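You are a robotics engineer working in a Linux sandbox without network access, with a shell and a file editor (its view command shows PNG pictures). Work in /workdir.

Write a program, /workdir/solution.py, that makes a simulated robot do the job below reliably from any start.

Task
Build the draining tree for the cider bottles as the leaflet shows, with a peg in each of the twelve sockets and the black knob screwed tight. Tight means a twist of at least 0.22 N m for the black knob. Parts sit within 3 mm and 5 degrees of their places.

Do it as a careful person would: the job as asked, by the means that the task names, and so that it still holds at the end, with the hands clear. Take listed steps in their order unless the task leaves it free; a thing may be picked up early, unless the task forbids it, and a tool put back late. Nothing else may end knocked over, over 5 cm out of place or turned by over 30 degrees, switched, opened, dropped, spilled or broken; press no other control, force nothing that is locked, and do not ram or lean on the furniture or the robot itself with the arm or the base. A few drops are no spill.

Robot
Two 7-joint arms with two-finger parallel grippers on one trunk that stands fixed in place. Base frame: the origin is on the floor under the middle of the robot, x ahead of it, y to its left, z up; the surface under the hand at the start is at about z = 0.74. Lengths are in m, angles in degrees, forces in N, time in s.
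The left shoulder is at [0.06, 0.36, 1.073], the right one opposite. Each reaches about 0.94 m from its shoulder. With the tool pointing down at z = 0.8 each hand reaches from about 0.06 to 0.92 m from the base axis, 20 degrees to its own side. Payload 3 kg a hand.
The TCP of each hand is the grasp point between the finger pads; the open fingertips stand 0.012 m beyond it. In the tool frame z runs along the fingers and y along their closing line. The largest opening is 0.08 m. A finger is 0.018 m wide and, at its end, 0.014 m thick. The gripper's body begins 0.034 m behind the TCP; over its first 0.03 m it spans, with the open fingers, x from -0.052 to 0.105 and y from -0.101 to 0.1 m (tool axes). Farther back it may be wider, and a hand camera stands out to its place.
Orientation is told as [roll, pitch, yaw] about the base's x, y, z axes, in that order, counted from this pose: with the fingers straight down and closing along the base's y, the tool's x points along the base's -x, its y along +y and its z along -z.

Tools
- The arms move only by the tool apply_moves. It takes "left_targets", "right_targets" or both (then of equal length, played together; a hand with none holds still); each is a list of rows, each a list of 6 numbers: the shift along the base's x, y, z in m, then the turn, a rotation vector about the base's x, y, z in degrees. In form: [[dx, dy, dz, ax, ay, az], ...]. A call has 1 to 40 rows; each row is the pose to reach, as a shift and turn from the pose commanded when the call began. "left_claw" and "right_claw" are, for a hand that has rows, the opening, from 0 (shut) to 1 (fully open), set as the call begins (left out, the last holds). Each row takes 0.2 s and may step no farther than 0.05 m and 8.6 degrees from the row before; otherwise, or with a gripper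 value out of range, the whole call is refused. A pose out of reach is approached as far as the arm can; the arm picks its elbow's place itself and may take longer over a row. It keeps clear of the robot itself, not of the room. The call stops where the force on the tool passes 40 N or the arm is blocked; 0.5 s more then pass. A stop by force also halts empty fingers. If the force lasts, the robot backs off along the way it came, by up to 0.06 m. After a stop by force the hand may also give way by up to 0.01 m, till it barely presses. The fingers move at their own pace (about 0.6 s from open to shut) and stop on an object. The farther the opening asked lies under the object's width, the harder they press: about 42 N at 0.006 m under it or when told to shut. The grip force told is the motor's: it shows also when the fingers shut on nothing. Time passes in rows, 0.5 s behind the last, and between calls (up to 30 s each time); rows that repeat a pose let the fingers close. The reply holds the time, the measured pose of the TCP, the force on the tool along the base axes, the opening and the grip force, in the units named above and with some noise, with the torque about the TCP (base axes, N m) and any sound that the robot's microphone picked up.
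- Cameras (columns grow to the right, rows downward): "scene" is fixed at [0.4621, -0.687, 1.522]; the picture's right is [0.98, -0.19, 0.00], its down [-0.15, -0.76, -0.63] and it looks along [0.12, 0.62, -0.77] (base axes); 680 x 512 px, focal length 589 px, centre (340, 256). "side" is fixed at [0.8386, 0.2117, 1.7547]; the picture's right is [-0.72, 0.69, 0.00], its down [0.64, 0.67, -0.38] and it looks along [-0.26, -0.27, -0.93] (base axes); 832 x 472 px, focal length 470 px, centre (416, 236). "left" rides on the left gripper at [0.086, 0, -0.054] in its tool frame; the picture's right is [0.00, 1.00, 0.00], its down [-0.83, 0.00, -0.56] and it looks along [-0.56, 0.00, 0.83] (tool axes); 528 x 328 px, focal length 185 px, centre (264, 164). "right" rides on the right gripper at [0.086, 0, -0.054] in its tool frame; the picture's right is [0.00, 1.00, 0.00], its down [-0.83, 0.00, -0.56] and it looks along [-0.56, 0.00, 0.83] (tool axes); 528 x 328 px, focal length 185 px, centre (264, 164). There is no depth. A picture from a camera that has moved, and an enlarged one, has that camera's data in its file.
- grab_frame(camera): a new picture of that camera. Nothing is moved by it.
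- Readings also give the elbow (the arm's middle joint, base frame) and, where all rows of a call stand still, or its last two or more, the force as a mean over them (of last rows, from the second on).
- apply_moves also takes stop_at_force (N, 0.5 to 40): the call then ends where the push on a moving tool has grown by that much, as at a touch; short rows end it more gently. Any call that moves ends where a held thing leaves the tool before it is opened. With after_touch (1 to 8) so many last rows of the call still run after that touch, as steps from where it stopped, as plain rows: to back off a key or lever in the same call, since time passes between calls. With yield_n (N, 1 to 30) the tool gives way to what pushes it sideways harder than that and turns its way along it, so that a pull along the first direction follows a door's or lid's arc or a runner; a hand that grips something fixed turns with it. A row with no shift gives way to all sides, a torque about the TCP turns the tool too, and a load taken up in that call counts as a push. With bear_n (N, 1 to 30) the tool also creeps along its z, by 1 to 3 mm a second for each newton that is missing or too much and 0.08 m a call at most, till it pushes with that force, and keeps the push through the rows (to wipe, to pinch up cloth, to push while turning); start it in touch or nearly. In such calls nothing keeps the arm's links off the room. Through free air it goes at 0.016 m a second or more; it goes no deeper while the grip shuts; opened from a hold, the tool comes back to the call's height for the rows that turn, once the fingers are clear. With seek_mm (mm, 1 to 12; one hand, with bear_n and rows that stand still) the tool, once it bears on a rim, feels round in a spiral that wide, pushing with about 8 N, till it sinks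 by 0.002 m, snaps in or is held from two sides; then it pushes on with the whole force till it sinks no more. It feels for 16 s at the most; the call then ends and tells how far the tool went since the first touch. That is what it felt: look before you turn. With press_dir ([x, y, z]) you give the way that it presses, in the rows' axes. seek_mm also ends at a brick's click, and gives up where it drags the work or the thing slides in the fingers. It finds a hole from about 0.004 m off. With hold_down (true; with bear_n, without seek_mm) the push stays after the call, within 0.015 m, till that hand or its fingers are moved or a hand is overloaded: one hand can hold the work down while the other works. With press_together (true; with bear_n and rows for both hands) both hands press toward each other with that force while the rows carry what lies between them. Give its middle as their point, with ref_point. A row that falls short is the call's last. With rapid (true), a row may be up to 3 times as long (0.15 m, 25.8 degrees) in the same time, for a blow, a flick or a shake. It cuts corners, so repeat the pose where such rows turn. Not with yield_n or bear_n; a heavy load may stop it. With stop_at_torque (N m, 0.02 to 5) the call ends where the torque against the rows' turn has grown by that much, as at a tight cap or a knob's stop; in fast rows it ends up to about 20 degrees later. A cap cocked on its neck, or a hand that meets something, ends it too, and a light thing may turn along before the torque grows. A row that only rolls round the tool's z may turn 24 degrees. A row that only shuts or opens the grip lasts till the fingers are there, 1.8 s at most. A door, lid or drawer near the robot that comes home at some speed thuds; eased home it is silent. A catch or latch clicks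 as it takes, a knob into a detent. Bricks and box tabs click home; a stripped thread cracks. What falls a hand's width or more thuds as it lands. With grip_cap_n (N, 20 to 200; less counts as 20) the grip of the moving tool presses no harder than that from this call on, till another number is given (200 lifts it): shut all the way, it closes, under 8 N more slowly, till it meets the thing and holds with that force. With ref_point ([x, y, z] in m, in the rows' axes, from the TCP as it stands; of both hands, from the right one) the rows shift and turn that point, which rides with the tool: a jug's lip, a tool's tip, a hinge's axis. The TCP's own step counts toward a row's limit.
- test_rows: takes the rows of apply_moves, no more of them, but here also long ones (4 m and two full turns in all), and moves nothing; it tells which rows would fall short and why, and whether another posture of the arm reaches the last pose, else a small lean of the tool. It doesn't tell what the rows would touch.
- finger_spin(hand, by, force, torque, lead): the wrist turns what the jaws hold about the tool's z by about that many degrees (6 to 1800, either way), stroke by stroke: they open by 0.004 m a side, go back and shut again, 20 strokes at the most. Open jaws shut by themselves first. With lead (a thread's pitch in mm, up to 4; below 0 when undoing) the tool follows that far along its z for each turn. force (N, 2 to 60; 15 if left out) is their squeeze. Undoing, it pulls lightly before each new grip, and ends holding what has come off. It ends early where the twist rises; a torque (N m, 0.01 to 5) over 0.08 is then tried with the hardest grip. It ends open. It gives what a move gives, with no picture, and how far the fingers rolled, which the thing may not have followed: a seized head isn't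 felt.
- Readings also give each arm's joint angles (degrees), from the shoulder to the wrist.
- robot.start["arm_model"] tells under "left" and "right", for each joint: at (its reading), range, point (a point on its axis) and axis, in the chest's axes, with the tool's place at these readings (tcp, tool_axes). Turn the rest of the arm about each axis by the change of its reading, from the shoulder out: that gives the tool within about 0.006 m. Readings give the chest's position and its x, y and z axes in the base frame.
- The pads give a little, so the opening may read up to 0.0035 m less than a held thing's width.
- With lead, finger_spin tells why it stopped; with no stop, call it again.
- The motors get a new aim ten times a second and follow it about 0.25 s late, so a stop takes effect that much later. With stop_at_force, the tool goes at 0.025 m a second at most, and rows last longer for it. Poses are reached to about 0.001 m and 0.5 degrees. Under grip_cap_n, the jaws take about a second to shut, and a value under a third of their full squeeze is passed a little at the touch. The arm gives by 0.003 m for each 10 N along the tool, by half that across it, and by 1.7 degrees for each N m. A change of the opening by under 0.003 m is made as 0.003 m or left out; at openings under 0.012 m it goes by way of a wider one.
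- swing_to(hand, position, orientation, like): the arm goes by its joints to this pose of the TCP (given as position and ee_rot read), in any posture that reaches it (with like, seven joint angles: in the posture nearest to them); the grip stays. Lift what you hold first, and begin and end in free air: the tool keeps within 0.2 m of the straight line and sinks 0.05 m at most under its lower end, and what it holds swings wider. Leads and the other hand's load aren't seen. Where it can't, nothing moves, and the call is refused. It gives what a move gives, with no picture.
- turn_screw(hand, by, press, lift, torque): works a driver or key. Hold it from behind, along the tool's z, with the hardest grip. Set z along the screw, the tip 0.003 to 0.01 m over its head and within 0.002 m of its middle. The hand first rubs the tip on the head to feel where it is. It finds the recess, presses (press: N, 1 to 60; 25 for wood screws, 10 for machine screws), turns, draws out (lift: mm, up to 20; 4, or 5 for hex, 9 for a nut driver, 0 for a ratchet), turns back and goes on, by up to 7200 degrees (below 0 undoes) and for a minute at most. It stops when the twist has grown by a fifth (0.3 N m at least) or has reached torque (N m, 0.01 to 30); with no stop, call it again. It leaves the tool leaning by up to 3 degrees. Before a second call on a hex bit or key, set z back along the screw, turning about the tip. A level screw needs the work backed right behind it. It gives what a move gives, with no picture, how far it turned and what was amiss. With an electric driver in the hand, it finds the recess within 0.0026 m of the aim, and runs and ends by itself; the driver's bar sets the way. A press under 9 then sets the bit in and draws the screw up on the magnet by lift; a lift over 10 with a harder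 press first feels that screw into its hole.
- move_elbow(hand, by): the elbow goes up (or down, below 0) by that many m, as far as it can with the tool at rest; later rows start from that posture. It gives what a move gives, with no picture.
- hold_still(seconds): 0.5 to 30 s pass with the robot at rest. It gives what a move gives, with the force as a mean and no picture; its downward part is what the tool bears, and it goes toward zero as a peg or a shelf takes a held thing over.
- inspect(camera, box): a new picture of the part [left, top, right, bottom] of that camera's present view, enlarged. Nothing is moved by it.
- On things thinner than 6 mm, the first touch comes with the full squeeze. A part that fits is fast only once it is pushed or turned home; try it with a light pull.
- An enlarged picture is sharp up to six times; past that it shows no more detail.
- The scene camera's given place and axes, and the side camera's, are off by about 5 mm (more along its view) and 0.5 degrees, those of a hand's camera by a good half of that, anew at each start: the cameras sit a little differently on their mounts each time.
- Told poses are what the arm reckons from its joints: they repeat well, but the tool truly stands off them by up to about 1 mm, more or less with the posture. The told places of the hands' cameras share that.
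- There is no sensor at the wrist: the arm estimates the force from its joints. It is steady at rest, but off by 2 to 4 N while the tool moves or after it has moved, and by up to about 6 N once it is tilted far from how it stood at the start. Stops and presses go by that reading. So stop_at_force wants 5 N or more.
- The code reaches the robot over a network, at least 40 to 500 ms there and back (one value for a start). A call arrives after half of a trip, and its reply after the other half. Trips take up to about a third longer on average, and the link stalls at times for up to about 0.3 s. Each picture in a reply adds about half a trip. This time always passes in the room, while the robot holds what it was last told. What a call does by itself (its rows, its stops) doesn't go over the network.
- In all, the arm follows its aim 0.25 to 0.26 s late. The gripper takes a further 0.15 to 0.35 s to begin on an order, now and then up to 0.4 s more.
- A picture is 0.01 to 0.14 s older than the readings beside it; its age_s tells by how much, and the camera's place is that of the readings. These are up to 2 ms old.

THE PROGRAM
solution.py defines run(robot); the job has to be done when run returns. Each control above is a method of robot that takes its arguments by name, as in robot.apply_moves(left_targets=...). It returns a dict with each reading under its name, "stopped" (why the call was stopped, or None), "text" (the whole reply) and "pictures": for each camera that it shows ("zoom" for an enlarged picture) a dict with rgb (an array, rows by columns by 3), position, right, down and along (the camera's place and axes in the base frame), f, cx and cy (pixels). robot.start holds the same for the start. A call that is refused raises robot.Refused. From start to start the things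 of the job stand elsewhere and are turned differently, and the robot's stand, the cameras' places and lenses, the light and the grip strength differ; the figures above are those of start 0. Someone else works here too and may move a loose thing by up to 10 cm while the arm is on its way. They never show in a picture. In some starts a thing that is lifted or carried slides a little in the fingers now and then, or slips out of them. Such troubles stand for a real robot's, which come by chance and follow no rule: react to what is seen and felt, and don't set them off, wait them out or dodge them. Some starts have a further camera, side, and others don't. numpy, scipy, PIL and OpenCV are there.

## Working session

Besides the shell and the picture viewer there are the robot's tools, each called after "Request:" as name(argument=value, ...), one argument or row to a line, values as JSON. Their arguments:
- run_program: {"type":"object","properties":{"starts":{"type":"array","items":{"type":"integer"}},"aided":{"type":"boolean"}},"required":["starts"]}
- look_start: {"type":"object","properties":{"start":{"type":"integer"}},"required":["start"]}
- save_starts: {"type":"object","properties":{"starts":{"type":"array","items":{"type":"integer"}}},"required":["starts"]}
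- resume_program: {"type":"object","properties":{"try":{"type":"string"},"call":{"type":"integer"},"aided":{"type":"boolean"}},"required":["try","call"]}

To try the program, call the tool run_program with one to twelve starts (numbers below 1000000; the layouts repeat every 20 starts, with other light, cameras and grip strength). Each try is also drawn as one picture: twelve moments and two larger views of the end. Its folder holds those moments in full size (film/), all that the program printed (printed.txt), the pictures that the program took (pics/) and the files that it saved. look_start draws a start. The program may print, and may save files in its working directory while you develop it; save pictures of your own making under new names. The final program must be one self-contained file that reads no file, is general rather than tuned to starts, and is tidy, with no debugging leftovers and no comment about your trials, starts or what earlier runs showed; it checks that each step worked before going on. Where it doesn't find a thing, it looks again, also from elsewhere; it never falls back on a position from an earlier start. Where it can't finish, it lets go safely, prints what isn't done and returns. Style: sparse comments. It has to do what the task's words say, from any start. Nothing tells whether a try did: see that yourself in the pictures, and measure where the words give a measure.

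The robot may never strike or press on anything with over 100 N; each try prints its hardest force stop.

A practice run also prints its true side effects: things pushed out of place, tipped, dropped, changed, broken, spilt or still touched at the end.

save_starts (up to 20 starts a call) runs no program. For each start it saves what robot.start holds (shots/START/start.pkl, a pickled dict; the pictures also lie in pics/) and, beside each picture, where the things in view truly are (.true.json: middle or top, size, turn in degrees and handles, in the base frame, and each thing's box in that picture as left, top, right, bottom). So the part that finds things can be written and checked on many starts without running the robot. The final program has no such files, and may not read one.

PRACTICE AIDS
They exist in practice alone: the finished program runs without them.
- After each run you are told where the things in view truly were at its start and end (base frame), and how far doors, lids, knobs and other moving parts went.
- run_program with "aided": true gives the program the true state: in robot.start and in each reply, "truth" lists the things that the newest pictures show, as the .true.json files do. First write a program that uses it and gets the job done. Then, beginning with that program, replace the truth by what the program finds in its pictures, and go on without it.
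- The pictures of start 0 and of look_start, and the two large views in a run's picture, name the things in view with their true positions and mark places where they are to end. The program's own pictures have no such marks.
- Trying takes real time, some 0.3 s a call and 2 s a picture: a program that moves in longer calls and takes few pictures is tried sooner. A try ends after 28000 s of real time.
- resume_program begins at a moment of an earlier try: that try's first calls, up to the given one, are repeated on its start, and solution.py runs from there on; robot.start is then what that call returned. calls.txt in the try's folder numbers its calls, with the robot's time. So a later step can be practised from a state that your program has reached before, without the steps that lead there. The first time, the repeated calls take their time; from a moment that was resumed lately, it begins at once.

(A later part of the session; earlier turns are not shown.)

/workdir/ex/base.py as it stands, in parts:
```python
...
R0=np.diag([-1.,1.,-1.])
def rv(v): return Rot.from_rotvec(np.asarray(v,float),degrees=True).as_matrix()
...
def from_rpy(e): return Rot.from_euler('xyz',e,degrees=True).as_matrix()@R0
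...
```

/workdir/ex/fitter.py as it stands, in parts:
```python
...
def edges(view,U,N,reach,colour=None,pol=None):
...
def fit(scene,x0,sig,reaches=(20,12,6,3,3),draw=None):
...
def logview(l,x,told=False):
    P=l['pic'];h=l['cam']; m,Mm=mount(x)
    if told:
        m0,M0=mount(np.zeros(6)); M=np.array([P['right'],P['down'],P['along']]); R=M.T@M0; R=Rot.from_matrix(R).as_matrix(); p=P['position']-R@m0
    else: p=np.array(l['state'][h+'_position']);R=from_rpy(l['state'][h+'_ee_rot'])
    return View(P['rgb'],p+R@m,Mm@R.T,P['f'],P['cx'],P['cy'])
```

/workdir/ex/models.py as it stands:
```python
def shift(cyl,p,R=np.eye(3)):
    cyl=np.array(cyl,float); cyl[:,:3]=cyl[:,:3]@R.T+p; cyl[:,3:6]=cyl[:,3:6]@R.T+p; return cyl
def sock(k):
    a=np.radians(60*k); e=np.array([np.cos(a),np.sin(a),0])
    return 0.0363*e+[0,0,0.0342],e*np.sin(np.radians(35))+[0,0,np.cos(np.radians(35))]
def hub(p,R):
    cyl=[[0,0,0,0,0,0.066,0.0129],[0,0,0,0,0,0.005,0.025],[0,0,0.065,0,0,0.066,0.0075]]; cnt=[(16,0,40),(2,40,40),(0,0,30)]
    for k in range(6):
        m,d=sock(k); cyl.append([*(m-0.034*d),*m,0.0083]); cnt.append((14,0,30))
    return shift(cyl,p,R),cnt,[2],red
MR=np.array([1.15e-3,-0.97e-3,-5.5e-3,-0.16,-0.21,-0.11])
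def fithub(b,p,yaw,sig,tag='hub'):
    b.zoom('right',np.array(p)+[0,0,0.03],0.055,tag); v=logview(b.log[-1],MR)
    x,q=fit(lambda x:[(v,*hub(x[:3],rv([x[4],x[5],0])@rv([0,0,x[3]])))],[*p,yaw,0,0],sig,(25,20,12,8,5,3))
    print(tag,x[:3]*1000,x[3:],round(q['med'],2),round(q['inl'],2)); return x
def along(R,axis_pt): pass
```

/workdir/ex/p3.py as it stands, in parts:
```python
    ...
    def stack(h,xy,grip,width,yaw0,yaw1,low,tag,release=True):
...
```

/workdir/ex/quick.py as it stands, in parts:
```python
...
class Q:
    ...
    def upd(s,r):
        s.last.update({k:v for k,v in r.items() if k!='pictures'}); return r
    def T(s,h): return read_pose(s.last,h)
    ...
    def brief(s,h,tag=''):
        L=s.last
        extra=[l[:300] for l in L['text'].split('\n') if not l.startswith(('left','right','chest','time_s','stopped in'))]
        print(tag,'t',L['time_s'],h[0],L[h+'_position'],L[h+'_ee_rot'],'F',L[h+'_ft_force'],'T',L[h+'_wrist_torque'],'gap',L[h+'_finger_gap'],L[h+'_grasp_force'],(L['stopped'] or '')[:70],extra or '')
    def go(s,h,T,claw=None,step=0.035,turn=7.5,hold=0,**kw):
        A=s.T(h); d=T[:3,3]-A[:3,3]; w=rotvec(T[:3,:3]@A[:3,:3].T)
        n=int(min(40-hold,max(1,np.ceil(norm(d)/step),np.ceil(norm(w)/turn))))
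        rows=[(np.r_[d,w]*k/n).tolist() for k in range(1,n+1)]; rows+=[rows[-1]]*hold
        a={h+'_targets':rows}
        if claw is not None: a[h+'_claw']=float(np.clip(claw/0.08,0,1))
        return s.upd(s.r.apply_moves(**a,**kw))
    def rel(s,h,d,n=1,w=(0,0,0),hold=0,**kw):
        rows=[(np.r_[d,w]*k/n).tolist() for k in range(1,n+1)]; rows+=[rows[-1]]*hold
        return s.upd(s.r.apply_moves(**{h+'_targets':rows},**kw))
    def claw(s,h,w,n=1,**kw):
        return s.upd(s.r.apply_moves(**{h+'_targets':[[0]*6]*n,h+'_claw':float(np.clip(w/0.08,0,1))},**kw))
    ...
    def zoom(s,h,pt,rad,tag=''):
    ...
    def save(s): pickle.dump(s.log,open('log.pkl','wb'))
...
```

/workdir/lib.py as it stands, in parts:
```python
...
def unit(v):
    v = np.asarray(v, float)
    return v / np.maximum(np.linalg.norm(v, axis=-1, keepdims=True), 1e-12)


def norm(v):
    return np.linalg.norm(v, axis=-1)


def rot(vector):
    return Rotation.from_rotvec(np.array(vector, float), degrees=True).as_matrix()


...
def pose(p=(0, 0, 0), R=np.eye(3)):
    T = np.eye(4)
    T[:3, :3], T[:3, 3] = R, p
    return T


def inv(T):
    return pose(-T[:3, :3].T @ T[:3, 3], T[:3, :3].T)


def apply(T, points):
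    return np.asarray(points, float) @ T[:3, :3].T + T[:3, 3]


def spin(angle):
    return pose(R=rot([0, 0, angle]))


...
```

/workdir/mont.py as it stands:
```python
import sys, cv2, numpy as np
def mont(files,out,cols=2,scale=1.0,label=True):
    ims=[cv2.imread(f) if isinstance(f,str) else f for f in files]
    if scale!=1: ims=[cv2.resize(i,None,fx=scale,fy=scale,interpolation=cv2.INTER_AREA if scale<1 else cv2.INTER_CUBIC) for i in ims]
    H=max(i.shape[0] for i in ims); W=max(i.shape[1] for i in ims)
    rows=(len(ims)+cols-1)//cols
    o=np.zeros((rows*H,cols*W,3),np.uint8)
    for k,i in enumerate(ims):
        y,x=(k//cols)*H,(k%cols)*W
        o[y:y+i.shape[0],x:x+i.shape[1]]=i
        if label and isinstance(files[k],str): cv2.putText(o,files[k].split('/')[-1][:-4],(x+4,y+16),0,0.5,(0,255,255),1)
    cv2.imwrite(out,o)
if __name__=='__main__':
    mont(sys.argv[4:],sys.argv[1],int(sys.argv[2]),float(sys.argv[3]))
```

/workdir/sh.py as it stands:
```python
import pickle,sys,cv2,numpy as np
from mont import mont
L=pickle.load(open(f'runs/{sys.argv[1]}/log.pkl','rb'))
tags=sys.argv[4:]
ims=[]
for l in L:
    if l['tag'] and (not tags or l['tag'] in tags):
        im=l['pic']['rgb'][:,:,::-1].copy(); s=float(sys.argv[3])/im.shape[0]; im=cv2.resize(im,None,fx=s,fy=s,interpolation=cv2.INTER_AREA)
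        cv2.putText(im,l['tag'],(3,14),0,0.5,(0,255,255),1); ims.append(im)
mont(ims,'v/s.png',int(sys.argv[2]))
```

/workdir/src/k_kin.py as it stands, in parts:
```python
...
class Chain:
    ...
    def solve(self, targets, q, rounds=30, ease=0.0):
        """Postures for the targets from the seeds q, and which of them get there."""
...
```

View /workdir/v/s.png

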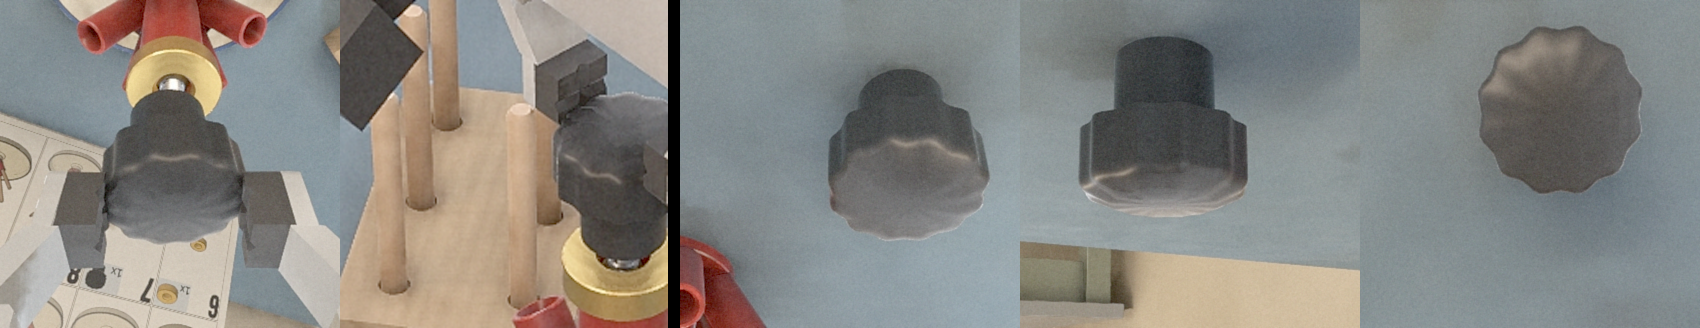

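```bash
cd /workdir; cat > t5.py <<'E'
exec(open('ex/base.py').read()+open('ex/fitter.py').read()+open('ex/models.py').read())
from mont import mont
L=[l for l in pickle.load(open('runs/005_start0/log.pkl','rb')) if l['tag']=='knob']
def dark(P): return np.clip((75-P.max(-1))/25,0,1)
def knob(p,R,d):
    return shift([[0,0,0,0,0,d[1],d[0]],[0,0,d[1],0,0,d[3],d[2]],[0,0,d[3],0,0,d[5],d[4]]],p,R),[(12,40,0),(12,60,60),(0,0,40)],[],dark
V=[logview(l,MR) for l in L]
D=[]
x,q=fit(lambda x:[(v,*knob(x[:3],np.eye(3),x[3:])) for v in V],[0.6644,-0.3973,0.74,0.0115,0.019,0.0195,0.032,0.016,0.035],[1e-3]*2+[2e-4]+[2e-3]*6,(20,12,8,6,5,5),draw=D)
print(x*1000,q); d=x[3:]
l=[l for l in pickle.load(open('runs/011_start0/log.pkl','rb')) if l['tag']=='knob over'][0]
v=logview(l,MR); p=np.array(l['state']['right_position']); R=from_rpy(l['state']['right_ee_rot'])@R0
x,q=fit(lambda x:[(v,*knob(p+R@(x[:3]-rv([x[3],x[4],0])@[0,0,0.028]),R@rv([x[3],x[4],0]),d))],[0,0,-0.004,0,0],[4e-3,5e-4,4e-3,1,10],(30,20,12,8,6,5,5),draw=D)
print(x,q)
mont([i[:,200:-200] for i in D],'v/s.png',5,0.5)
E
python3 t5.py
```

```text
[ 664.4209 -397.3169  740.0547   11.7841   19.2685   19.4922   30.6394   16.       35.    ] {'med': np.float64(0.6403326276468291), 'inl': np.float64(0.4732620320855615), 'n': 310, 'sd': array([0.0001, 0.0001, 0.0002, 0.0001, 0.0003, 0.0001, 0.0003, 0.002 , 0.002 ])}
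[-0.001  -0.0003 -0.0087 -0.463   2.5284] {'med': np.float64(1.4904762762714467), 'inl': np.float64(0.25), 'n': 68, 'sd': array([0.0012, 0.0003, 0.0013, 0.9251, 3.1626])}
```

View /workdir/v/s.png

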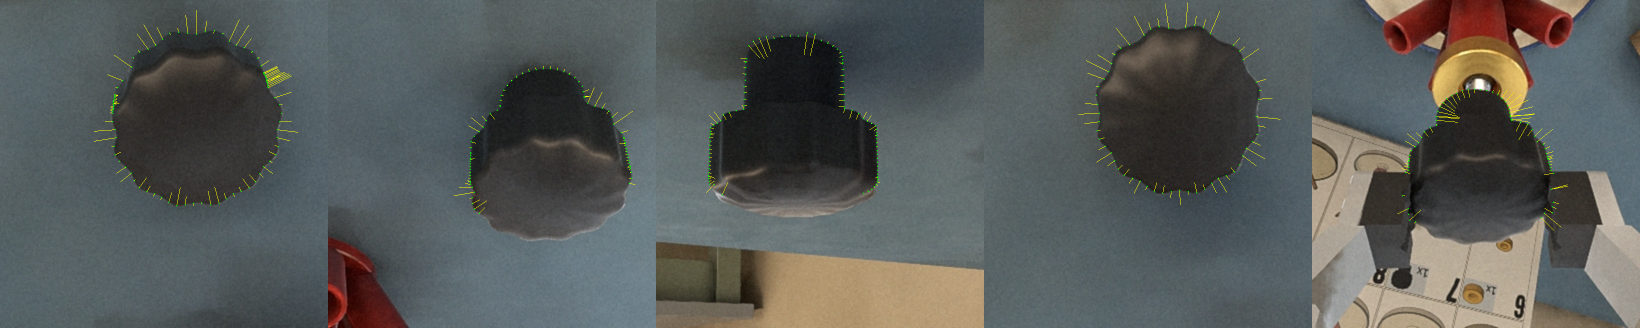

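```bash
cd /workdir; cat > ex/p4.py <<'E'
def run(robot):
    b=Q(robot); h='right'; rod=np.array([0.6017,-0.0198,0.972])
    def look(tag):
        b.zoom('scene',[0.602,-0.02,0.95],0.06,tag); print([(t['name'][:5],t['centre'],t['yaw']) for t in b.last['truth'] if norm(np.array(t['centre'][:2])-[0.602,-0.02])<0.03])
    try:
        print(b.last['text'][-400:])
        b.rel(h,[0,0,0],9,w=[0,0,-180],bear_n=5); b.brief(h,'turn'); look('turned')
        b.claw(h,0.052); b.brief(h,'open'); b.zoom(h,rod+[0,0,0.012],0.04,'free')
        b.go(h,pose(rod+[0,0,0.02],b.T(h)[:3,:3]),hold=1); b.brief(h,'lower')
        for k in range(4):
            r=b.upd(robot.finger_spin(hand=h,by=1800,force=15,torque=0.35,lead=1.25)); b.brief(h,'spin'); look('spun')
            b.zoom(h,rod+[0,0,0.0],0.04,'free')
    finally:
        b.save()
E
cat lib.py ex/quick.py ex/p4.py > solution.py
```

```text
(no output)
```

Request:
resume_program(
  try="011_start0",
  call=142,
  aided=true,
)

```text
start 0: the program ran to its end; ended at 375 s after 17 calls; force stops 1, the hardest at 40 N; side effects: none; picture: runs/012_start0/film.png
truly, at the start (base frame, m): enamel drip dish middle [0.602, -0.02, 0.856], turned -72.0 degrees; six-socket hub middle [0.75, 0.197, 0.773], turned 104.0 degrees; tree peg middle [0.598, 0.29, 0.799], turned -111.0 degrees; tree peg middle [0.581, 0.245, 0.799], turned -111.0 degrees; tree peg middle [0.564, 0.2, 0.799], turned -111.0 degrees; tree peg middle [0.643, 0.273, 0.799], turned -111.0 degrees; tree peg middle [0.626, 0.228, 0.799], turned -111.0 degrees; tree peg middle [0.608, 0.183, 0.799], turned -111.0 degrees; six-socket hub middle [0.782, -0.366, 0.773], turned 152.0 degrees; tree peg middle [0.477, -0.2, 0.799], turned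 -96.0 degrees; tree peg middle [0.472, -0.248, 0.799], turned -96.0 degrees; tree peg middle [0.466, -0.295, 0.799], turned -96.0 degrees; tree peg middle [0.525, -0.205, 0.799], turned -96.0 degrees; tree peg middle [0.519, -0.253, 0.799], turned -96.0 degrees; tree peg middle [0.514, -0.301, 0.799], turned -96.0 degrees; blue spacer middle [0.413, 0.372, 0.762], turned 160.0 degrees
truly, at the end (base frame, m): enamel drip dish middle [0.602, -0.02, 0.856], turned -72.0 degrees; six-socket hub middle [0.602, -0.019, 0.914], turned 123.0 degrees; tree peg middle [0.598, 0.29, 0.799], turned -111.0 degrees; tree peg middle [0.581, 0.245, 0.799], turned -111.0 degrees; tree peg middle [0.564, 0.2, 0.799], turned -111.0 degrees; tree peg middle [0.643, 0.273, 0.799], turned -111.0 degrees; tree peg middle [0.626, 0.228, 0.799], turned -111.0 degrees; tree peg middle [0.608, 0.183, 0.799], turned -111.0 degrees; six-socket hub middle [0.602, -0.02, 0.803], turned 151.0 degrees; tree peg middle [0.557, -0.046, 0.824], turned -57.0 degrees; tree peg middle [0.557, 0.006, 0.824], turned -121.0 degrees; tree peg middle [0.466, -0.295, 0.799], turned -96.0 degrees; tree peg middle [0.603, -0.072, 0.824], turned 3.0 degrees; tree peg middle [0.519, -0.253, 0.799], turned -96.0 degrees; tree peg middle [0.514, -0.301, 0.799], turned -96.0 degrees; blue spacer middle [0.602, -0.019, 0.858], turned 159.0 degrees
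3.28 times; it has an f, cx and cy of its own
turn t 184.0 r [0.6018, -0.0192, 0.9912] [-0.5, 0.3, -91.4] F [0.6, -4.3, -0.9] T [0.35, -0.08, 0.04] gap 0.0361 42.2 stopped in row 8 (right hand): the force on the tool passed its limit  ['stops so far: 1, the hardest at 40 N']
[('ename', [0.602, -0.02, 0.856], -72.0), ('six-s', [0.602, -0.019, 0.914], 123.0), ('six-s', [0.602, -0.02, 0.803], 151.0), ('blue ', [0.602, -0.019, 0.858], 159.0)]
open t 185.2 r [0.6018, -0.0191, 0.9912] [-0.5, 0.3, -91.3] F [0.0, -1.2, -0.8] T [0.26, -0.1, 0.05] gap 0.0523 0.0  ['stops so far: 1, the hardest at 40 N']
lower t 186.3 r [0.6016, -0.0193, 0.9922] [-0.5, 0.3, -91.3] F [0.7, 1.0, 0.7] T [0.02, -0.02, -0.06] gap 0.0523 0.1  ['stops so far: 1, the hardest at 40 N']
spin t 254.1 r [0.6018, -0.0198, 0.9903] [0.4, 0.4, -71.6] F [-0.3, -1.7, 2.0] T [0.34, -0.23, 0.13] gap 0.0554 0.1  ['stops so far: 1, the hardest at 40 N', 'fingers rolled: 880.0', 'strokes: 6']
[('ename', [0.602, -0.02, 0.856], -72.0), ('six-s', [0.602, -0.019, 0.914], 123.0), ('six-s', [0.602, -0.02, 0.803], 151.0), ('blue ', [0.602, -0.019, 0.858], 159.0)]
spin t 321.9 r [0.6017, -0.0198, 0.9881] [-0.6, 0.3, -72.1] F [1.8, -0.1, 0.9] T [0.27, -0.01, 0.18] gap 0.0554 0.1  ['stops so far: 1, the hardest at 40 N', 'fingers rolled: 900.0', 'strokes: 6']
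[('ename', [0.602, -0.02, 0.856], -72.0), ('six-s', [0.602, -0.019, 0.914], 123.0), ('six-s', [0.602, -0.02, 0.803], 151.0), ('blue ', [0.602, -0.019, 0.858], 159.0)]
spin t 360.9 r [0.6016, -0.0198, 0.9886] [0.5, 0.2, 51.4] F [0.3, -0.3, 0.7] T [0.38, -0.15, 0.0] gap 0.0554 0.1 the twist at the wrist rose to the torque asked for ['stops so far: 1, the hardest at 40 N', 'fingers rolled: 286.0', 'strokes: 4', 'stopped: the twist at the wrist rose to the torque asked for']
[('ename', [0.602, -0.02, 0.856], -72.0), ('six-s', [0.602, -0.019, 0.914], 123.0), ('six-s', [0.602, -0.02, 0.803], 151.0), ('blue ', [0.602, -0.019, 0.858], 159.0)]
spin t 374.9 r [0.6015, -0.0198, 0.9888] [0.4, 0.2, 43.3] F [-0.8, -1.0, -0.7] T [0.06, -0.14, 0.25] gap 0.0562 0.0 the twist at the wrist rose to the torque asked for ['stops so far: 1, the hardest at 40 N', 'fingers rolled: 1.0', 'strokes: 2', 'stopped: the twist at the wrist rose to the torque asked for']
[('ename', [0.602, -0.02, 0.856], -72.0), ('six-s', [0.602, -0.019, 0.914], 123.0), ('six-s', [0.602, -0.02, 0.803], 151.0), ('blue ', [0.602, -0.019, 0.858], 159.0)]
```

```bash
cd /workdir; python3 sh.py 012_start0 5 200; head -c 1200 runs/012_start0/printed.txt
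```

```text
3.28 times; it has an f, cx and cy of its own
turn t 184.0 r [0.6018, -0.0192, 0.9912] [-0.5, 0.3, -91.4] F [0.6, -4.3, -0.9] T [0.35, -0.08, 0.04] gap 0.0361 42.2 stopped in row 8 (right hand): the force on the tool passed its limit  ['stops so far: 1, the hardest at 40 N']
[('ename', [0.602, -0.02, 0.856], -72.0), ('six-s', [0.602, -0.019, 0.914], 123.0), ('six-s', [0.602, -0.02, 0.803], 151.0), ('blue ', [0.602, -0.019, 0.858], 159.0)]
open t 185.2 r [0.6018, -0.0191, 0.9912] [-0.5, 0.3, -91.3] F [0.0, -1.2, -0.8] T [0.26, -0.1, 0.05] gap 0.0523 0.0  ['stops so far: 1, the hardest at 40 N']
lower t 186.3 r [0.6016, -0.0193, 0.9922] [-0.5, 0.3, -91.3] F [0.7, 1.0, 0.7] T [0.02, -0.02, -0.06] gap 0.0523 0.1  ['stops so far: 1, the hardest at 40 N']
spin t 254.1 r [0.6018, -0.0198, 0.9903] [0.4, 0.4, -71.6] F [-0.3, -1.7, 2.0] T [0.34, -0.23, 0.13] gap 0.0554 0.1  ['stops so far: 1, the hardest at 40 N', 'fingers rolled: 880.0', 'strokes: 6']
[('ename', [0.602, -0.02, 0.856], -72.0), ('six-s', [0.602, -0.019, 0.914], 123.0), ('six-s', [0.602, -0.02, 0.803], 151.0), ('blue ', [0.602, -0.019, 0.858], 159.0)]
spin t 321.9 r [0.6017, -0.0198, 0.9881] [-0.6, 0.3, -72.1] F [1.8, -0.1, 0.
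```

View /workdir/v/s.png

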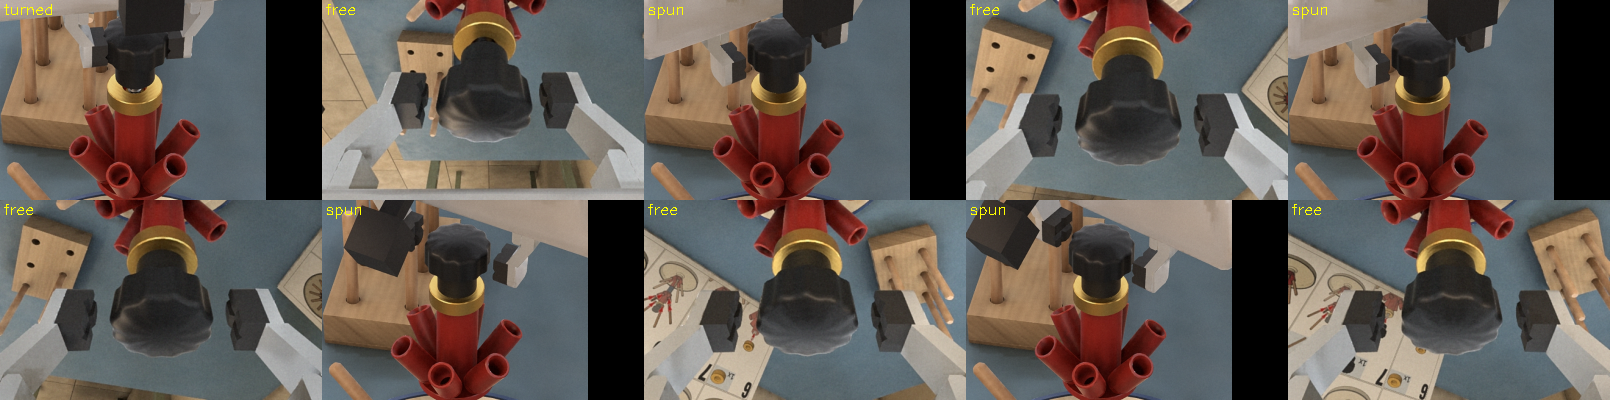

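```bash
cd /workdir; tail -1 runs/012_start0/calls.txt; cat > ex/p5.py <<'E'
def run(robot):
    b=Q(robot); h='right'; rod=np.array([0.6017,-0.0198,0.972])
    def look(tag):
        b.zoom('scene',[0.602,-0.02,0.95],0.06,tag); return [t['yaw'] for t in b.last['truth'] if norm(np.array(t['centre'][:2])-[0.602,-0.02])<0.03]
    def tq(tag): print(tag,b.last['right_ee_rot'][2],b.last['right_wrist_torque'],b.last['right_finger_gap'],[l for l in b.last['text'].split('\n') if 'heard' in l],b.last['stopped'] or '')
    try:
        for s in(2,-2,-2,-2,2,2):
            b.rel(h,[0,0,0],1,w=[0,0,s],hold=3); tq(f'free {s}')
        b.claw(h,0); tq('grip')
        for k in range(16):
            b.rel(h,[0,0,0],1,w=[0,0,-1.5 if k<8 else -5],hold=3); tq('step')
            if k%4==3: print(look('k'))
    finally:
        b.save()
E
cat lib.py ex/quick.py ex/p5.py > solution.py
```

```text
159 375.1 s inspect
```

Request:
resume_program(
  try="012_start0",
  call=159,
  aided=true,
)

```text
start 0: the program ran to its end; ended at 408 s after 27 calls; force stops 1, the hardest at 40 N; side effects: bt knob is still touched; picture: runs/013_start0/film.png
truly, at the start (base frame, m): enamel drip dish middle [0.602, -0.02, 0.856], turned -72.0 degrees; six-socket hub middle [0.75, 0.197, 0.773], turned 104.0 degrees; tree peg middle [0.598, 0.29, 0.799], turned -111.0 degrees; tree peg middle [0.581, 0.245, 0.799], turned -111.0 degrees; tree peg middle [0.564, 0.2, 0.799], turned -111.0 degrees; tree peg middle [0.643, 0.273, 0.799], turned -111.0 degrees; tree peg middle [0.626, 0.228, 0.799], turned -111.0 degrees; tree peg middle [0.608, 0.183, 0.799], turned -111.0 degrees; six-socket hub middle [0.782, -0.366, 0.773], turned 152.0 degrees; tree peg middle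 [0.477, -0.2, 0.799], turned -96.0 degrees; tree peg middle [0.472, -0.248, 0.799], turned -96.0 degrees; tree peg middle [0.466, -0.295, 0.799], turned -96.0 degrees; tree peg middle [0.525, -0.205, 0.799], turned -96.0 degrees; tree peg middle [0.519, -0.253, 0.799], turned -96.0 degrees; tree peg middle [0.514, -0.301, 0.799], turned -96.0 degrees; blue spacer middle [0.413, 0.372, 0.762], turned 160.0 degrees
truly, at the end (base frame, m): enamel drip dish middle [0.602, -0.02, 0.856], turned -72.0 degrees; six-socket hub middle [0.602, -0.019, 0.914], turned 122.0 degrees; tree peg middle [0.598, 0.29, 0.799], turned -111.0 degrees; tree peg middle [0.581, 0.245, 0.799], turned -111.0 degrees; tree peg middle [0.564, 0.2, 0.799], turned -111.0 degrees; tree peg middle [0.643, 0.273, 0.799], turned -111.0 degrees; tree peg middle [0.626, 0.228, 0.799], turned -111.0 degrees; tree peg middle [0.608, 0.183, 0.799], turned -111.0 degrees; six-socket hub middle [0.602, -0.02, 0.803], turned 151.0 degrees; tree peg middle [0.557, -0.046, 0.824], turned -57.0 degrees; tree peg middle [0.557, 0.006, 0.824], turned -121.0 degrees; tree peg middle [0.466, -0.295, 0.799], turned -96.0 degrees; tree peg middle [0.603, -0.072, 0.824], turned 3.0 degrees; tree peg middle [0.519, -0.253, 0.799], turned -96.0 degrees; tree peg middle [0.514, -0.301, 0.799], turned -96.0 degrees; blue spacer middle [0.602, -0.019, 0.858], turned 159.0 degrees
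free 2 45.4 [0.21, -0.17, 0.15] 0.0562 [] 
free -2 43.4 [0.13, -0.21, 0.12] 0.0562 [] 
free -2 41.4 [0.27, -0.25, 0.06] 0.0562 [] 
free -2 39.6 [0.4, -0.09, 0.04] 0.0562 [] 
free 2 41.3 [0.18, -0.39, -0.01] 0.0562 [] 
free 2 43.2 [0.18, -0.43, 0.18] 0.0562 [] 
grip 43.3 [0.12, -0.48, 0.18] 0.0357 [] 
step 42.2 [0.11, -0.36, 0.38] 0.0357 [] 
step 40.9 [0.02, -0.22, 0.45] 0.0357 [] 
step 39.3 [0.47, -0.39, 0.46] 0.0357 [] 
step 37.9 [0.39, -0.08, 0.3] 0.0357 [] 
[-72.0, 123.0, 151.0, 159.0]
step 36.1 [0.07, -0.14, 0.64] 0.0357 [] 
step 34.9 [0.35, -0.25, 0.73] 0.0357 [] 
step 33.4 [0.6, 0.04, 0.33] 0.0357 [] 
step 31.8 [0.41, -0.13, 0.62] 0.0357 [] 
[-72.0, 123.0, 151.0, 159.0]
step 27.2 [0.47, -0.09, 0.78] 0.0357 [] 
step 22.5 [0.18, -0.01, 0.95] 0.0357 [] 
step 17.7 [0.41, 0.03, 0.94] 0.0357 [] 
step 12.9 [0.51, -0.07, 1.0] 0.0357 [] 
[-72.0, 122.0, 151.0, 159.0]
step 7.6 [0.32, -0.28, 0.75] 0.0357 [] 
step 2.5 [0.08, -0.14, 0.65] 0.0357 [] 
step -2.7 [0.51, -0.14, 0.61] 0.0357 [] 
step -7.1 [0.61, 0.05, 0.87] 0.0357 [] 
[-72.0, 122.0, 151.0, 159.0]
```

```bash
cd /workdir; cat > src/b_shapes.py <<'E'


# ---------------------------------------------------------------- colours

def ramp(value, low, high):
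    return np.clip((value - low) / (high - low), 0, 1)


def excess(rgb, a, b):
    return (rgb[..., a] - rgb[..., b]) / (rgb[..., a] + rgb[..., b] + 10)


def red(rgb):
    return ramp(excess(rgb, 0, 1), 0.19, 0.33)


def yellow(rgb):
    return ramp(excess(rgb, 1, 2), 0.24, 0.36) * (1 - red(rgb))


def blue(rgb):
    return ramp(excess(rgb, 2, 1), 0.09, 0.17) * ramp(excess(rgb, 2, 0), 0.1, 0.2)


def black(rgb):
    return ramp(rgb.max(-1), 115, 75) * ramp(np.abs(excess(rgb, 0, 2)), 0.2, 0.1)


def warm(rgb):
    return ramp(excess(rgb, 0, 2), -0.08, 0.06) * ramp(rgb[..., 0], 35, 70)


def wood(rgb):
    return ramp(excess(rgb, 0, 1), 0.03, 0.09) * ramp(excess(rgb, 1, 2), 0.04, 0.1) * (1 - red(rgb))


def any_colour(rgb):
    return np.ones(rgb.shape[:-1], np.float32)


# ---------------------------------------------------------------- shapes

class Shape:
    """A union of cylinders (end, end, radius) and boxes (low corner, high corner)."""

    def __init__(self, colour, cylinders=(), boxes=(), spacing=0.0015, alike=1.0):
        self.colour, self.spacing, self.alike = colour, spacing, alike
        self.cylinders = [(np.array(a, float), np.array(b, float), r) for a, b, r in cylinders]
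        self.boxes = [(np.array(a, float), np.array(b, float)) for a, b in boxes]
        ends = np.array([e for solid in self.cylinders + self.boxes for e in solid[:2]])
        self.middle = (ends.min(0) + ends.max(0)) / 2
        self.radius = max([np.hypot(norm(e - self.middle), c[2]) for c in self.cylinders for e in c[:2]]
                          + [norm(e - self.middle) for box in self.boxes for e in box])

    def hits(self, eye, rays):
        """Distance at which each ray enters the shape."""
        first = np.full(len(rays), np.inf)
        for a, b, r in self.cylinders:
            axis, w = unit(b - a), eye - a
            h, along = w @ axis, rays @ axis + 1e-12
            square, half = np.maximum(1 - along ** 2, 1e-12), rays @ w - along * h
            root = np.sqrt(np.maximum(half ** 2 - square * (w @ w - h * h - r * r), 0))
            caps = np.stack([-h / along, (norm(b - a) - h) / along])
            enter = np.maximum((-half - root) / square, caps.min(0))
            leave = np.minimum((-half + root) / square, caps.max(0))
            first = np.where((enter < leave) & (leave > 0), np.minimum(first, enter), first)
        for low, high in self.boxes:
            t = (np.stack([low, high])[:, None] - eye) / (rays + 1e-12)
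            enter, leave = t.min(0).max(1), t.max(0).min(1)
            first = np.where((enter < leave) & (leave > 0), np.minimum(first, enter), first)
        return first

    def outline(self, eye):
        """Points of the silhouette seen from eye, and the way outward at each."""
        points, tangents, inner = [], [], []

        def line(a, b, inside):
            n = max(1, int(norm(b - a) / self.spacing))
            points.append(a + (np.arange(n)[:, None] + 0.5) / n * (b - a))
            tangents.append(np.tile(b - a, (n, 1)))
            inner.append(points[-1] + inside)

        for a, b, r in self.cylinders:
            axis = unit(b - a)
            w = eye - a - (eye - a) @ axis * axis + 1e-9
            e1 = unit(w)
            e2 = np.cross(axis, e1)
            c = min(r / norm(w), 1)
            for side in (1, -1):
                out = r * (c * e1 + side * np.sqrt(1 - c * c) * e2)
                line(a + out, b + out, -out)
            t = np.linspace(0, 2 * np.pi, int(2 * np.pi * r / self.spacing) + 6, endpoint=False)[:, None]
            for end in (a, b):
                points.append(end + r * (np.cos(t) * e1 + np.sin(t) * e2))
                tangents.append(np.cos(t) * e2 - np.sin(t) * e1)
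                inner.append(np.tile(end, (len(t), 1)))
        for low, high in self.boxes:
            for k, i, j in np.ndindex(3, 2, 2):
                a = low + (high - low) * np.roll([0, i, j], k)
                b = low + (high - low) * np.roll([1, i, j], k)
                line(a, b, (low + high - a - b) / 2)
        points, tangents, inner = map(np.vstack, (points, tangents, inner))
        out = unit(np.cross(tangents, points - eye))
        out *= np.sign(((points - inner) * out).sum(1, keepdims=True))
        keep = np.isinf(self.hits(eye, unit(points + 0.0002 * out - eye)))
        keep &= np.isinf(self.hits(eye, unit(points + 0.001 * out - eye)))
        return points[keep], out[keep]


def upright(*steps):
    return [((0, 0, low), (0, 0, high), r) for low, high, r in steps]


TABLE = 0.74
BOSS_TOP, SHOULDER, ROD_TOP = 0.030, 0.2125, 0.232
PEG_LENGTH, SOCKET_DEPTH = 0.11, 0.030
SOCKETS = [spin(60 * k) @ pose([0.0363, 0, 0.0342], rot([0, 35, 0])) for k in range(6)]
HOLES = [pose([x, y, 0.004]) for x in (-0.048, 0, 0.048) for y in (-0.024, 0.024)]

SHAPES = {
    "hub": Shape(red, upright((0, 0.066, 0.0129), (0, 0.005, 0.025))
                 + [(apply(S, [0, 0, -0.034]), S[:3, 3], 0.0083) for S in SOCKETS]),
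    "spacer": Shape(blue, upright((0, 0.045, 0.013))),
    "washer": Shape(yellow, upright((0, 0.010, 0.017))),
    "knob": Shape(black, upright((0, 0.019, 0.0115), (0.019, 0.031, 0.0195), (0.031, 0.034, 0.015))),
    "peg": Shape(wood, upright((0.0017, 0.1083, 0.005), (0, PEG_LENGTH, 0.0037)), alike=0.6),
    "dish": Shape(warm, upright((0.021, 0.022, 0.1088)), spacing=0.005),
    "rod": Shape(any_colour, upright((BOSS_TOP, SHOULDER, 0.006), (SHOULDER, 0.2315, 0.004)), alike=0),
    "block": Shape(warm, boxes=[((-0.07, -0.0425, 0), (0.07, 0.0425, 0.03))], spacing=0.003),
    "leaflet": Shape(warm, boxes=[((0, -0.21, 0), (0.002, 0.21, 0.3))], spacing=0.01),
}


def mirrored(boxes):
    return boxes + [((a[0], -b[1], a[2]), (b[0], -a[1], b[2])) for a, b in boxes]


def pads(gap):
    return Shape(black, boxes=mirrored([((-0.009, gap / 2, -0.006), (0.009, gap / 2 + 0.0095, 0.012))]),
                 spacing=0.0007)


def gripper(gap):
    y = gap / 2
    fingers = [((-0.009, y, -0.006), (0.009, y + 0.014, 0.012)),
               ((-0.0105, y + 0.005, -0.02), (0.0105, y + 0.022, -0.006)),
               ((-0.0105, y, -0.036), (0.0105, y + 0.027, -0.02))]
    return Shape(any_colour, boxes=mirrored(fingers) + [((-0.021, -0.102, -0.11), (0.021, 0.102, -0.034))])
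E
cat > src/c_vision.py <<'E'


# ---------------------------------------------------------------- pictures

class View:
    """A picture with its camera's pose, and the (shape, pose) pairs that may hide things in it."""

    def __init__(self, picture, camera, gain=1.0, blockers=()):
        self.rgb = np.asarray(picture["rgb"], np.float32) * np.float32(gain)
        self.f, self.centre = picture["f"], np.array([picture["cx"], picture["cy"]])
        self.size = np.array(self.rgb.shape[1::-1])
        self.camera, self.eye, self.blockers = camera, camera[:3, 3], list(blockers)
        self.maps = {}

    def project(self, points):
        q = (points - self.eye) @ self.camera[:3, :3]
        return self.centre + self.f * q[..., :2] / np.maximum(q[..., 2:], 1e-4)

    def ray(self, pixels):
        return unit((pixels - self.centre) / self.f @ self.camera[:3, :2].T + self.camera[:3, 2])

    def ground(self, pixels, z):
        rays = self.ray(pixels)
        return self.eye + rays * (z - self.eye[2]) / np.minimum(rays[..., 2:], -1e-3)

    def inside(self, pixels, border=0):
        return ((pixels > border) & (pixels < self.size - border)).all(-1)

    def sees(self, points):
        seen = self.inside(self.project(points), 3)
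        for shape, T in self.blockers:
            back = inv(T)
            eye = apply(back, self.eye)
            rays = apply(back, points) - eye
            seen &= shape.hits(eye, unit(rays)) > norm(rays)
        return seen

    def colour_map(self, colour):
        if colour not in self.maps:
            self.maps[colour] = colour(cv2.GaussianBlur(self.rgb, (0, 0), 0.8)).astype(np.float32)
        return self.maps[colour]

    def outline(self, shape, T):
        points, out = shape.outline(apply(inv(T), self.eye))
        seen = self.sees(apply(T, points + 0.001 * out)) & self.sees(apply(T, points - 0.001 * out))
        return points[seen], out[seen], len(points)


def sample(image, pixels):
    pixels = np.clip(pixels - 0.5, -10, 5000).astype(np.float32)
    return cv2.remap(image, pixels[..., 0], pixels[..., 1], cv2.INTER_LINEAR, borderMode=cv2.BORDER_REPLICATE)


def vote(views, shape, T, shifts, band=0.002):
    """For each shift of the pose: how well the colour stops at the shape's outline."""
    total, count = np.zeros(len(shifts)), 0
    for view in views:
        points, out, _ = view.outline(shape, T)
        if len(points):
            every = slice(None, None, 1 + len(points) // 120)
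            for side, weight in ((-1, 1), (1, -shape.alike)):
                pixels = view.project(apply(T, (points + side * band * out)[every]) + shifts[:, None])
                total += weight * sample(view.colour_map(shape.colour), pixels).sum(1)
            count += pixels.shape[1]
    return total / max(count, 12)


def sweep(views, shape, poses, shifts, band=0.002):
    """The best of the poses and shifts, and its vote."""
    votes = np.array([vote(views, shape, T, shifts, band) for T in poses])
    i, j = np.unravel_index(votes.argmax(), votes.shape)
    return pose(shifts[j]) @ poses[i], votes[i, j]


def grid(reach, step, a=(1, 0, 0), b=(0, 1, 0)):
    t = np.arange(-round(reach / step), round(reach / step) + 1) * step
    return (t[:, None, None] * np.array(a) + t[None, :, None] * np.array(b)).reshape(-1, 3)


def find_edges(view, shape, pixels, normals, reach):
    """How far along each normal the shape's edge lies, and whether there is one."""
    step, pad = 0.5, 8
    t = np.arange(-int(reach / step) - pad, int(reach / step) + pad + 1) * step
    lines = pixels[:, None] + t[:, None] * normals[:, None]
    across = normals[:, None, ::-1] * [1, -1]
    profile = sum(sample(view.rgb, lines + k * across) for k in (-1.2, 0, 1.2)) / 3
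    slope = norm(gaussian_filter1d(profile, 1.0 / step, axis=1, order=1)) / step
    colour = shape.colour(gaussian_filter1d(profile, 0.7 / step, axis=1))
    score = np.sqrt(slope) * np.maximum(np.roll(colour, 5, 1) - shape.alike * np.roll(colour, -5, 1), 0)
    score *= (slope >= np.roll(slope, 1, 1)) & (slope > np.roll(slope, -1, 1)) & (slope > 1.5)
    score *= 1 - 0.5 * (t / t[-1]) ** 2
    i, j = np.arange(len(pixels)), score[:, pad:-pad].argmax(1) + pad
    a, b, c = slope[i, j - 1], slope[i, j], slope[i, j + 1]
    return t[j] + step * 0.5 * (a - c) / np.minimum(a - 2 * b + c, -1e-6), score[i, j] > 0.5


def fit(views, parts, sigma, frame, reaches=(0.003, 0.002, 0.001, 0.0006)):
    """Moves the (shape, pose) parts as one, about frame, till their outlines lie on the edges.

    sigma tells how far they may shift (m) and turn (degrees). Returns the motion and the
    share of the visible outline that lies on an edge.
    """
    def motion(z):
        return frame @ pose(z[:3] * sigma[:3], rot(z[3:] * sigma[3:])) @ inv(frame)

    sigma, z = np.array(sigma, float), np.zeros(6)
    for reach in reaches:
        M, nudged = motion(z), [motion(z + 1e-3 * e) for e in np.eye(6)]
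        gaps, slopes, slack, wanted = [], [], [], 0
        for view in views:
            for shape, T in parts:
                points, out, _ = view.outline(shape, M @ T)
                if len(points) == 0:
                    continue
                pixels = view.project(apply(M @ T, points))
                normals = unit(view.project(apply(M @ T, points + 1e-4 * out)) - pixels)
                scale = view.f / np.median(norm(apply(M @ T, points) - view.eye))
                offset, found = find_edges(view, shape, pixels, normals, max(2.0, reach * scale))
                moved = np.stack([view.project(apply(N @ T, points)) - pixels for N in nudged], 2)
                slopes.append((moved * normals[..., None]).sum(1)[found] / 1e-3)
                gaps.append(offset[found])
                slack.append(np.full(found.sum(), max(1.0, 0.0005 * scale)))
                wanted += len(points)
        if sum(map(len, gaps)) < 8:
            return M, 0.0
        gaps, J, slack = np.concatenate(gaps), np.vstack(slopes), np.concatenate(slack)
        step = np.zeros(6)
        for _ in range(8):
            error = J @ step - gaps
            spread = max(0.4, 1.48 * np.median(np.abs(error)))
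            weight = 1 / (1 + (error / (1.5 * spread)) ** 2) ** 2 / (8 * spread ** 2)
            step = np.linalg.solve(J.T @ (weight[:, None] * J) + np.eye(6), J.T @ (weight * gaps) - z)
        z = z + step
    return motion(z), (np.abs(J @ step - gaps) < slack).sum() / max(wanted, 30)


MOUNT = pose([0.086, 0, -0.054], rot([0, -34.2, 0]) @ rot([0, 0, 90]))


def mount_from_pads(pictures, gain):
    """The hand camera's pose in the tool frame, from (picture, gap) pairs that show the finger pads."""
    mount = MOUNT
    picture, gap = pictures[0]
    view = View(picture, mount, gain)
    shifts = grid(0.01, 0.001, mount[:3, 0], mount[:3, 1])
    shifts = np.vstack([shifts + d * mount[:3, 2] for d in np.arange(-0.012, 0.0121, 0.002)])
    mount = inv(sweep([view], pads(gap), [np.eye(4)], shifts, 0.001)[0]) @ mount
    M, share = fit([view.moved(mount)], [(pads(gap), np.eye(4))], [0.004] * 3 + [0.2] * 3, mount,
                   (0.0015, 0.001, 0.0006, 0.0005))
    return inv(M) @ mount, share
E
cat > dbg.py <<'E'
import cv2,numpy as np,pickle
from lib import *
from mont import mont
np.set_printoptions(precision=2,suppress=True,linewidth=170)
def draw(view,parts,scale=1,gamma=0.8,col=(0,255,0)):
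    im=(255*(np.clip(view.rgb,0,255)[:,:,::-1]/255)**gamma).astype(np.uint8)
    im=cv2.resize(im,None,fx=scale,fy=scale,interpolation=cv2.INTER_CUBIC)
    for sh,T in parts:
        p,o,_=view.outline(sh,T)
        for u in view.project(apply(T,p))*scale:
            im[int(u[1]),int(u[0])]=col
    return im
def told(P): return pose(P['position'],Rotation.from_matrix(np.array([P['right'],P['down'],P['along']]).T).as_matrix())
MR0=pose(MOUNT[:3,3]+[1.15e-3,-0.97e-3,-5.5e-3],rot([-0.16,-0.21,-0.11])@MOUNT[:3,:3])
E
cat src/a_math.py src/b_shapes.py src/c_vision.py src/k_kin.py > lib.py
cat > t6.py <<'E'
from dbg import *
print(MOUNT)
L=[l for l in pickle.load(open('runs/005_start0/log.pkl','rb')) if 'finger' in l['tag'] and l['cam']=='right']
ims=[]
for l in L:
    v=View(l['pic'],MR0); g=l['state']['right_finger_gap']; print(g,v.f)
    im=draw(v,[(pads(g),np.eye(4))],3,0.6); u=(v.project(np.array([0,g/2+0.004,0.003]))*3).astype(int)
    ims.append(np.pad(im,((300,300),(300,300),(0,0)))[u[1]+0:u[1]+600,u[0]+100:u[0]+500])
mont(ims,'v/s.png',4)
E
python3 t6.py
```

```text
[[ 0.   -0.83 -0.56  0.09]
 [ 1.    0.    0.    0.  ]
 [ 0.   -0.56  0.83 -0.05]
 [ 0.    0.    0.    1.  ]]
0.08 375.9
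0.04 542.9
0.012 714.2
```

View /workdir/v/s.png

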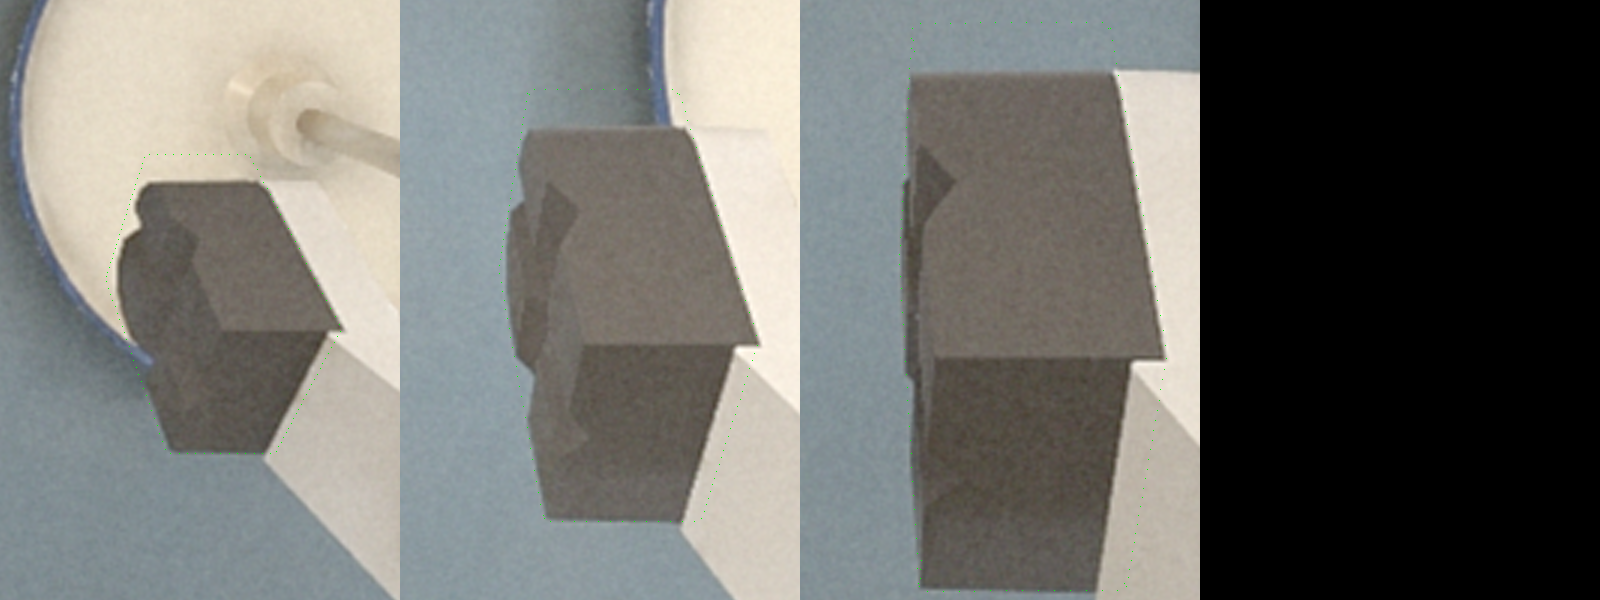

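```bash
cd /workdir; python3 - <<'E'
import re
s=open('src/b_shapes.py').read()
s=s.replace('''    """A union of cylinders (end, end, radius) and boxes (low corner, high corner)."""

    def __init__(self, colour, cylinders=(), boxes=(), spacing=0.0015, alike=1.0):
        self.colour, self.spacing, self.alike = colour, spacing, alike
''','''    """A union of cylinders (end, end, radius), boxes (low, high) and bare edges (end, end, way inward).

    alike tells how much the shape's colour just outside an edge speaks against that edge.
    """

    def __init__(self, colour, cylinders=(), boxes=(), edges=(), spacing=0.0015, alike=1.0):
        self.colour, self.spacing, self.alike = colour, spacing, alike
        self.edges = np.array(edges, float)
''')
a=s.index("        ends = np.array([e for solid"); b=s.index("    def hits")
s=s[:a]+"\n"+s[b:]
s=s.replace("        points, tangents, inner = map(np.vstack","        for edge in self.edges:\n            line(*edge)\n        points, tangents, inner = map(np.vstack")
a=s.index("def pads(gap)"); b=s.index("def gripper")
s=s[:a]+'''PAD_CORNERS = np.array([[0.009, 0, 0.009], [0.009, 0.0095, 0.009], [0.009, 0.0095, -0.006],
                        [0.009, 0.008, -0.006], [-0.009, 0.008, -0.006], [-0.009, 0, -0.006]])


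def pads(gap):
    """The straight edges of the black finger pads, as the hand camera sees them."""
    edges = []
    for side in (1, -1):
        c = (PAD_CORNERS + [0, gap / 2, 0]) * [1, side, 1]
        for i, inward in ((0, (0, 0, -1)), (1, (0, -side, 0)), (3, (0, -side, 0)), (4, (1, 0, 0))):
            edges.append((0.88 * c[i] + 0.12 * c[i + 1], 0.12 * c[i] + 0.88 * c[i + 1], inward))
    return Shape(black, edges=edges, spacing=0.0005)


'''+s[b:]
open('src/b_shapes.py','w').write(s)
E
cat src/a_math.py src/b_shapes.py src/c_vision.py src/k_kin.py > lib.py
cat > t6.py <<'E'
from dbg import *
import lib
L=[l for l in pickle.load(open('runs/005_start0/log.pkl','rb')) if 'finger' in l['tag'] and l['cam']=='right']
V=[View(l['pic'],MR0) for l in L]; G=[l['state']['right_finger_gap'] for l in L]
obs={1:[[(109,87.5),(425,87.5)],[(86,160.5),(450,160)],[(93,161.5),(441,161)],[(111,222),(423,221)]],2:[[(158,63),(377,63)],[(144,159.5),(394,159.5)],[(154,160.5),(383,160)],[(165,240),(371,239)]]}
def vres(c): return np.concatenate([V[k].project((c[i]+[0,G[k]/2,0])*[1,s,1])-np.array(obs[k][i][j]) for k in obs for i in range(4) for j,s in enumerate((-1,1))])
r=least_squares(lambda x:vres(x.reshape(4,3)),lib.PAD_CORNERS[1:5].ravel()); c=r.x.reshape(4,3); print(c*1000,np.abs(r.fun).max())
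def setc(c): lib.PAD_CORNERS[1:5]=c; lib.PAD_CORNERS[0]=c[0]*[1,0,1]; lib.PAD_CORNERS[5]=c[3]*[1,0,1]
for it in range(3):
    setc(c); E=[]
    for v,g in zip(V,G):
        sh=pads(g); p,o,_=v.outline(sh,np.eye(4)); px=v.project(p); n=unit(v.project(p+1e-4*o)-px); off,ok=find_edges(v,sh,px,n,4)
        d=[norm(np.cross(p-e[0],unit(e[1]-e[0]))) for e in sh.edges]; own=np.argmin(d,0)
        E.append((px[ok]+off[ok,None]*n[ok],own[ok]))
    def eres(x):
        setc(x.reshape(4,3)); R=[]
        for v,g,(e,own) in zip(V,G,E):
            ed=pads(g).edges; a=v.project(ed[own,0]); t=unit(v.project(ed[own,1])-a); R.append((e-a)[:,0]*t[:,1]-(e-a)[:,1]*t[:,0])
        return np.concatenate(R+[vres(x.reshape(4,3))*0.7])
    r=least_squares(eres,c.ravel(),loss='cauchy',f_scale=0.3); c=r.x.reshape(4,3); print(c.ravel()*1000,np.median(np.abs(r.fun)))
E
python3 t6.py
```

```text
[[ 8.1   9.62  9.8 ]
 [ 9.56  9.31 -6.66]
 [ 9.29  8.06 -6.61]
 [-8.86  8.14 -6.52]] 1.127387288571498
[ 9.43  9.34  8.47  9.52  9.32 -6.63  9.35  8.21 -6.65 -7.85  8.14 -6.65] 0.21071053930023353
[ 9.43  9.34  8.47  9.52  9.32 -6.63  9.37  8.2  -6.67 -7.9   8.14 -6.63] 0.21470030914855884
[ 9.43  9.34  8.47  9.52  9.32 -6.63  9.37  8.2  -6.67 -7.89  8.14 -6.63] 0.2124117202745221
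```

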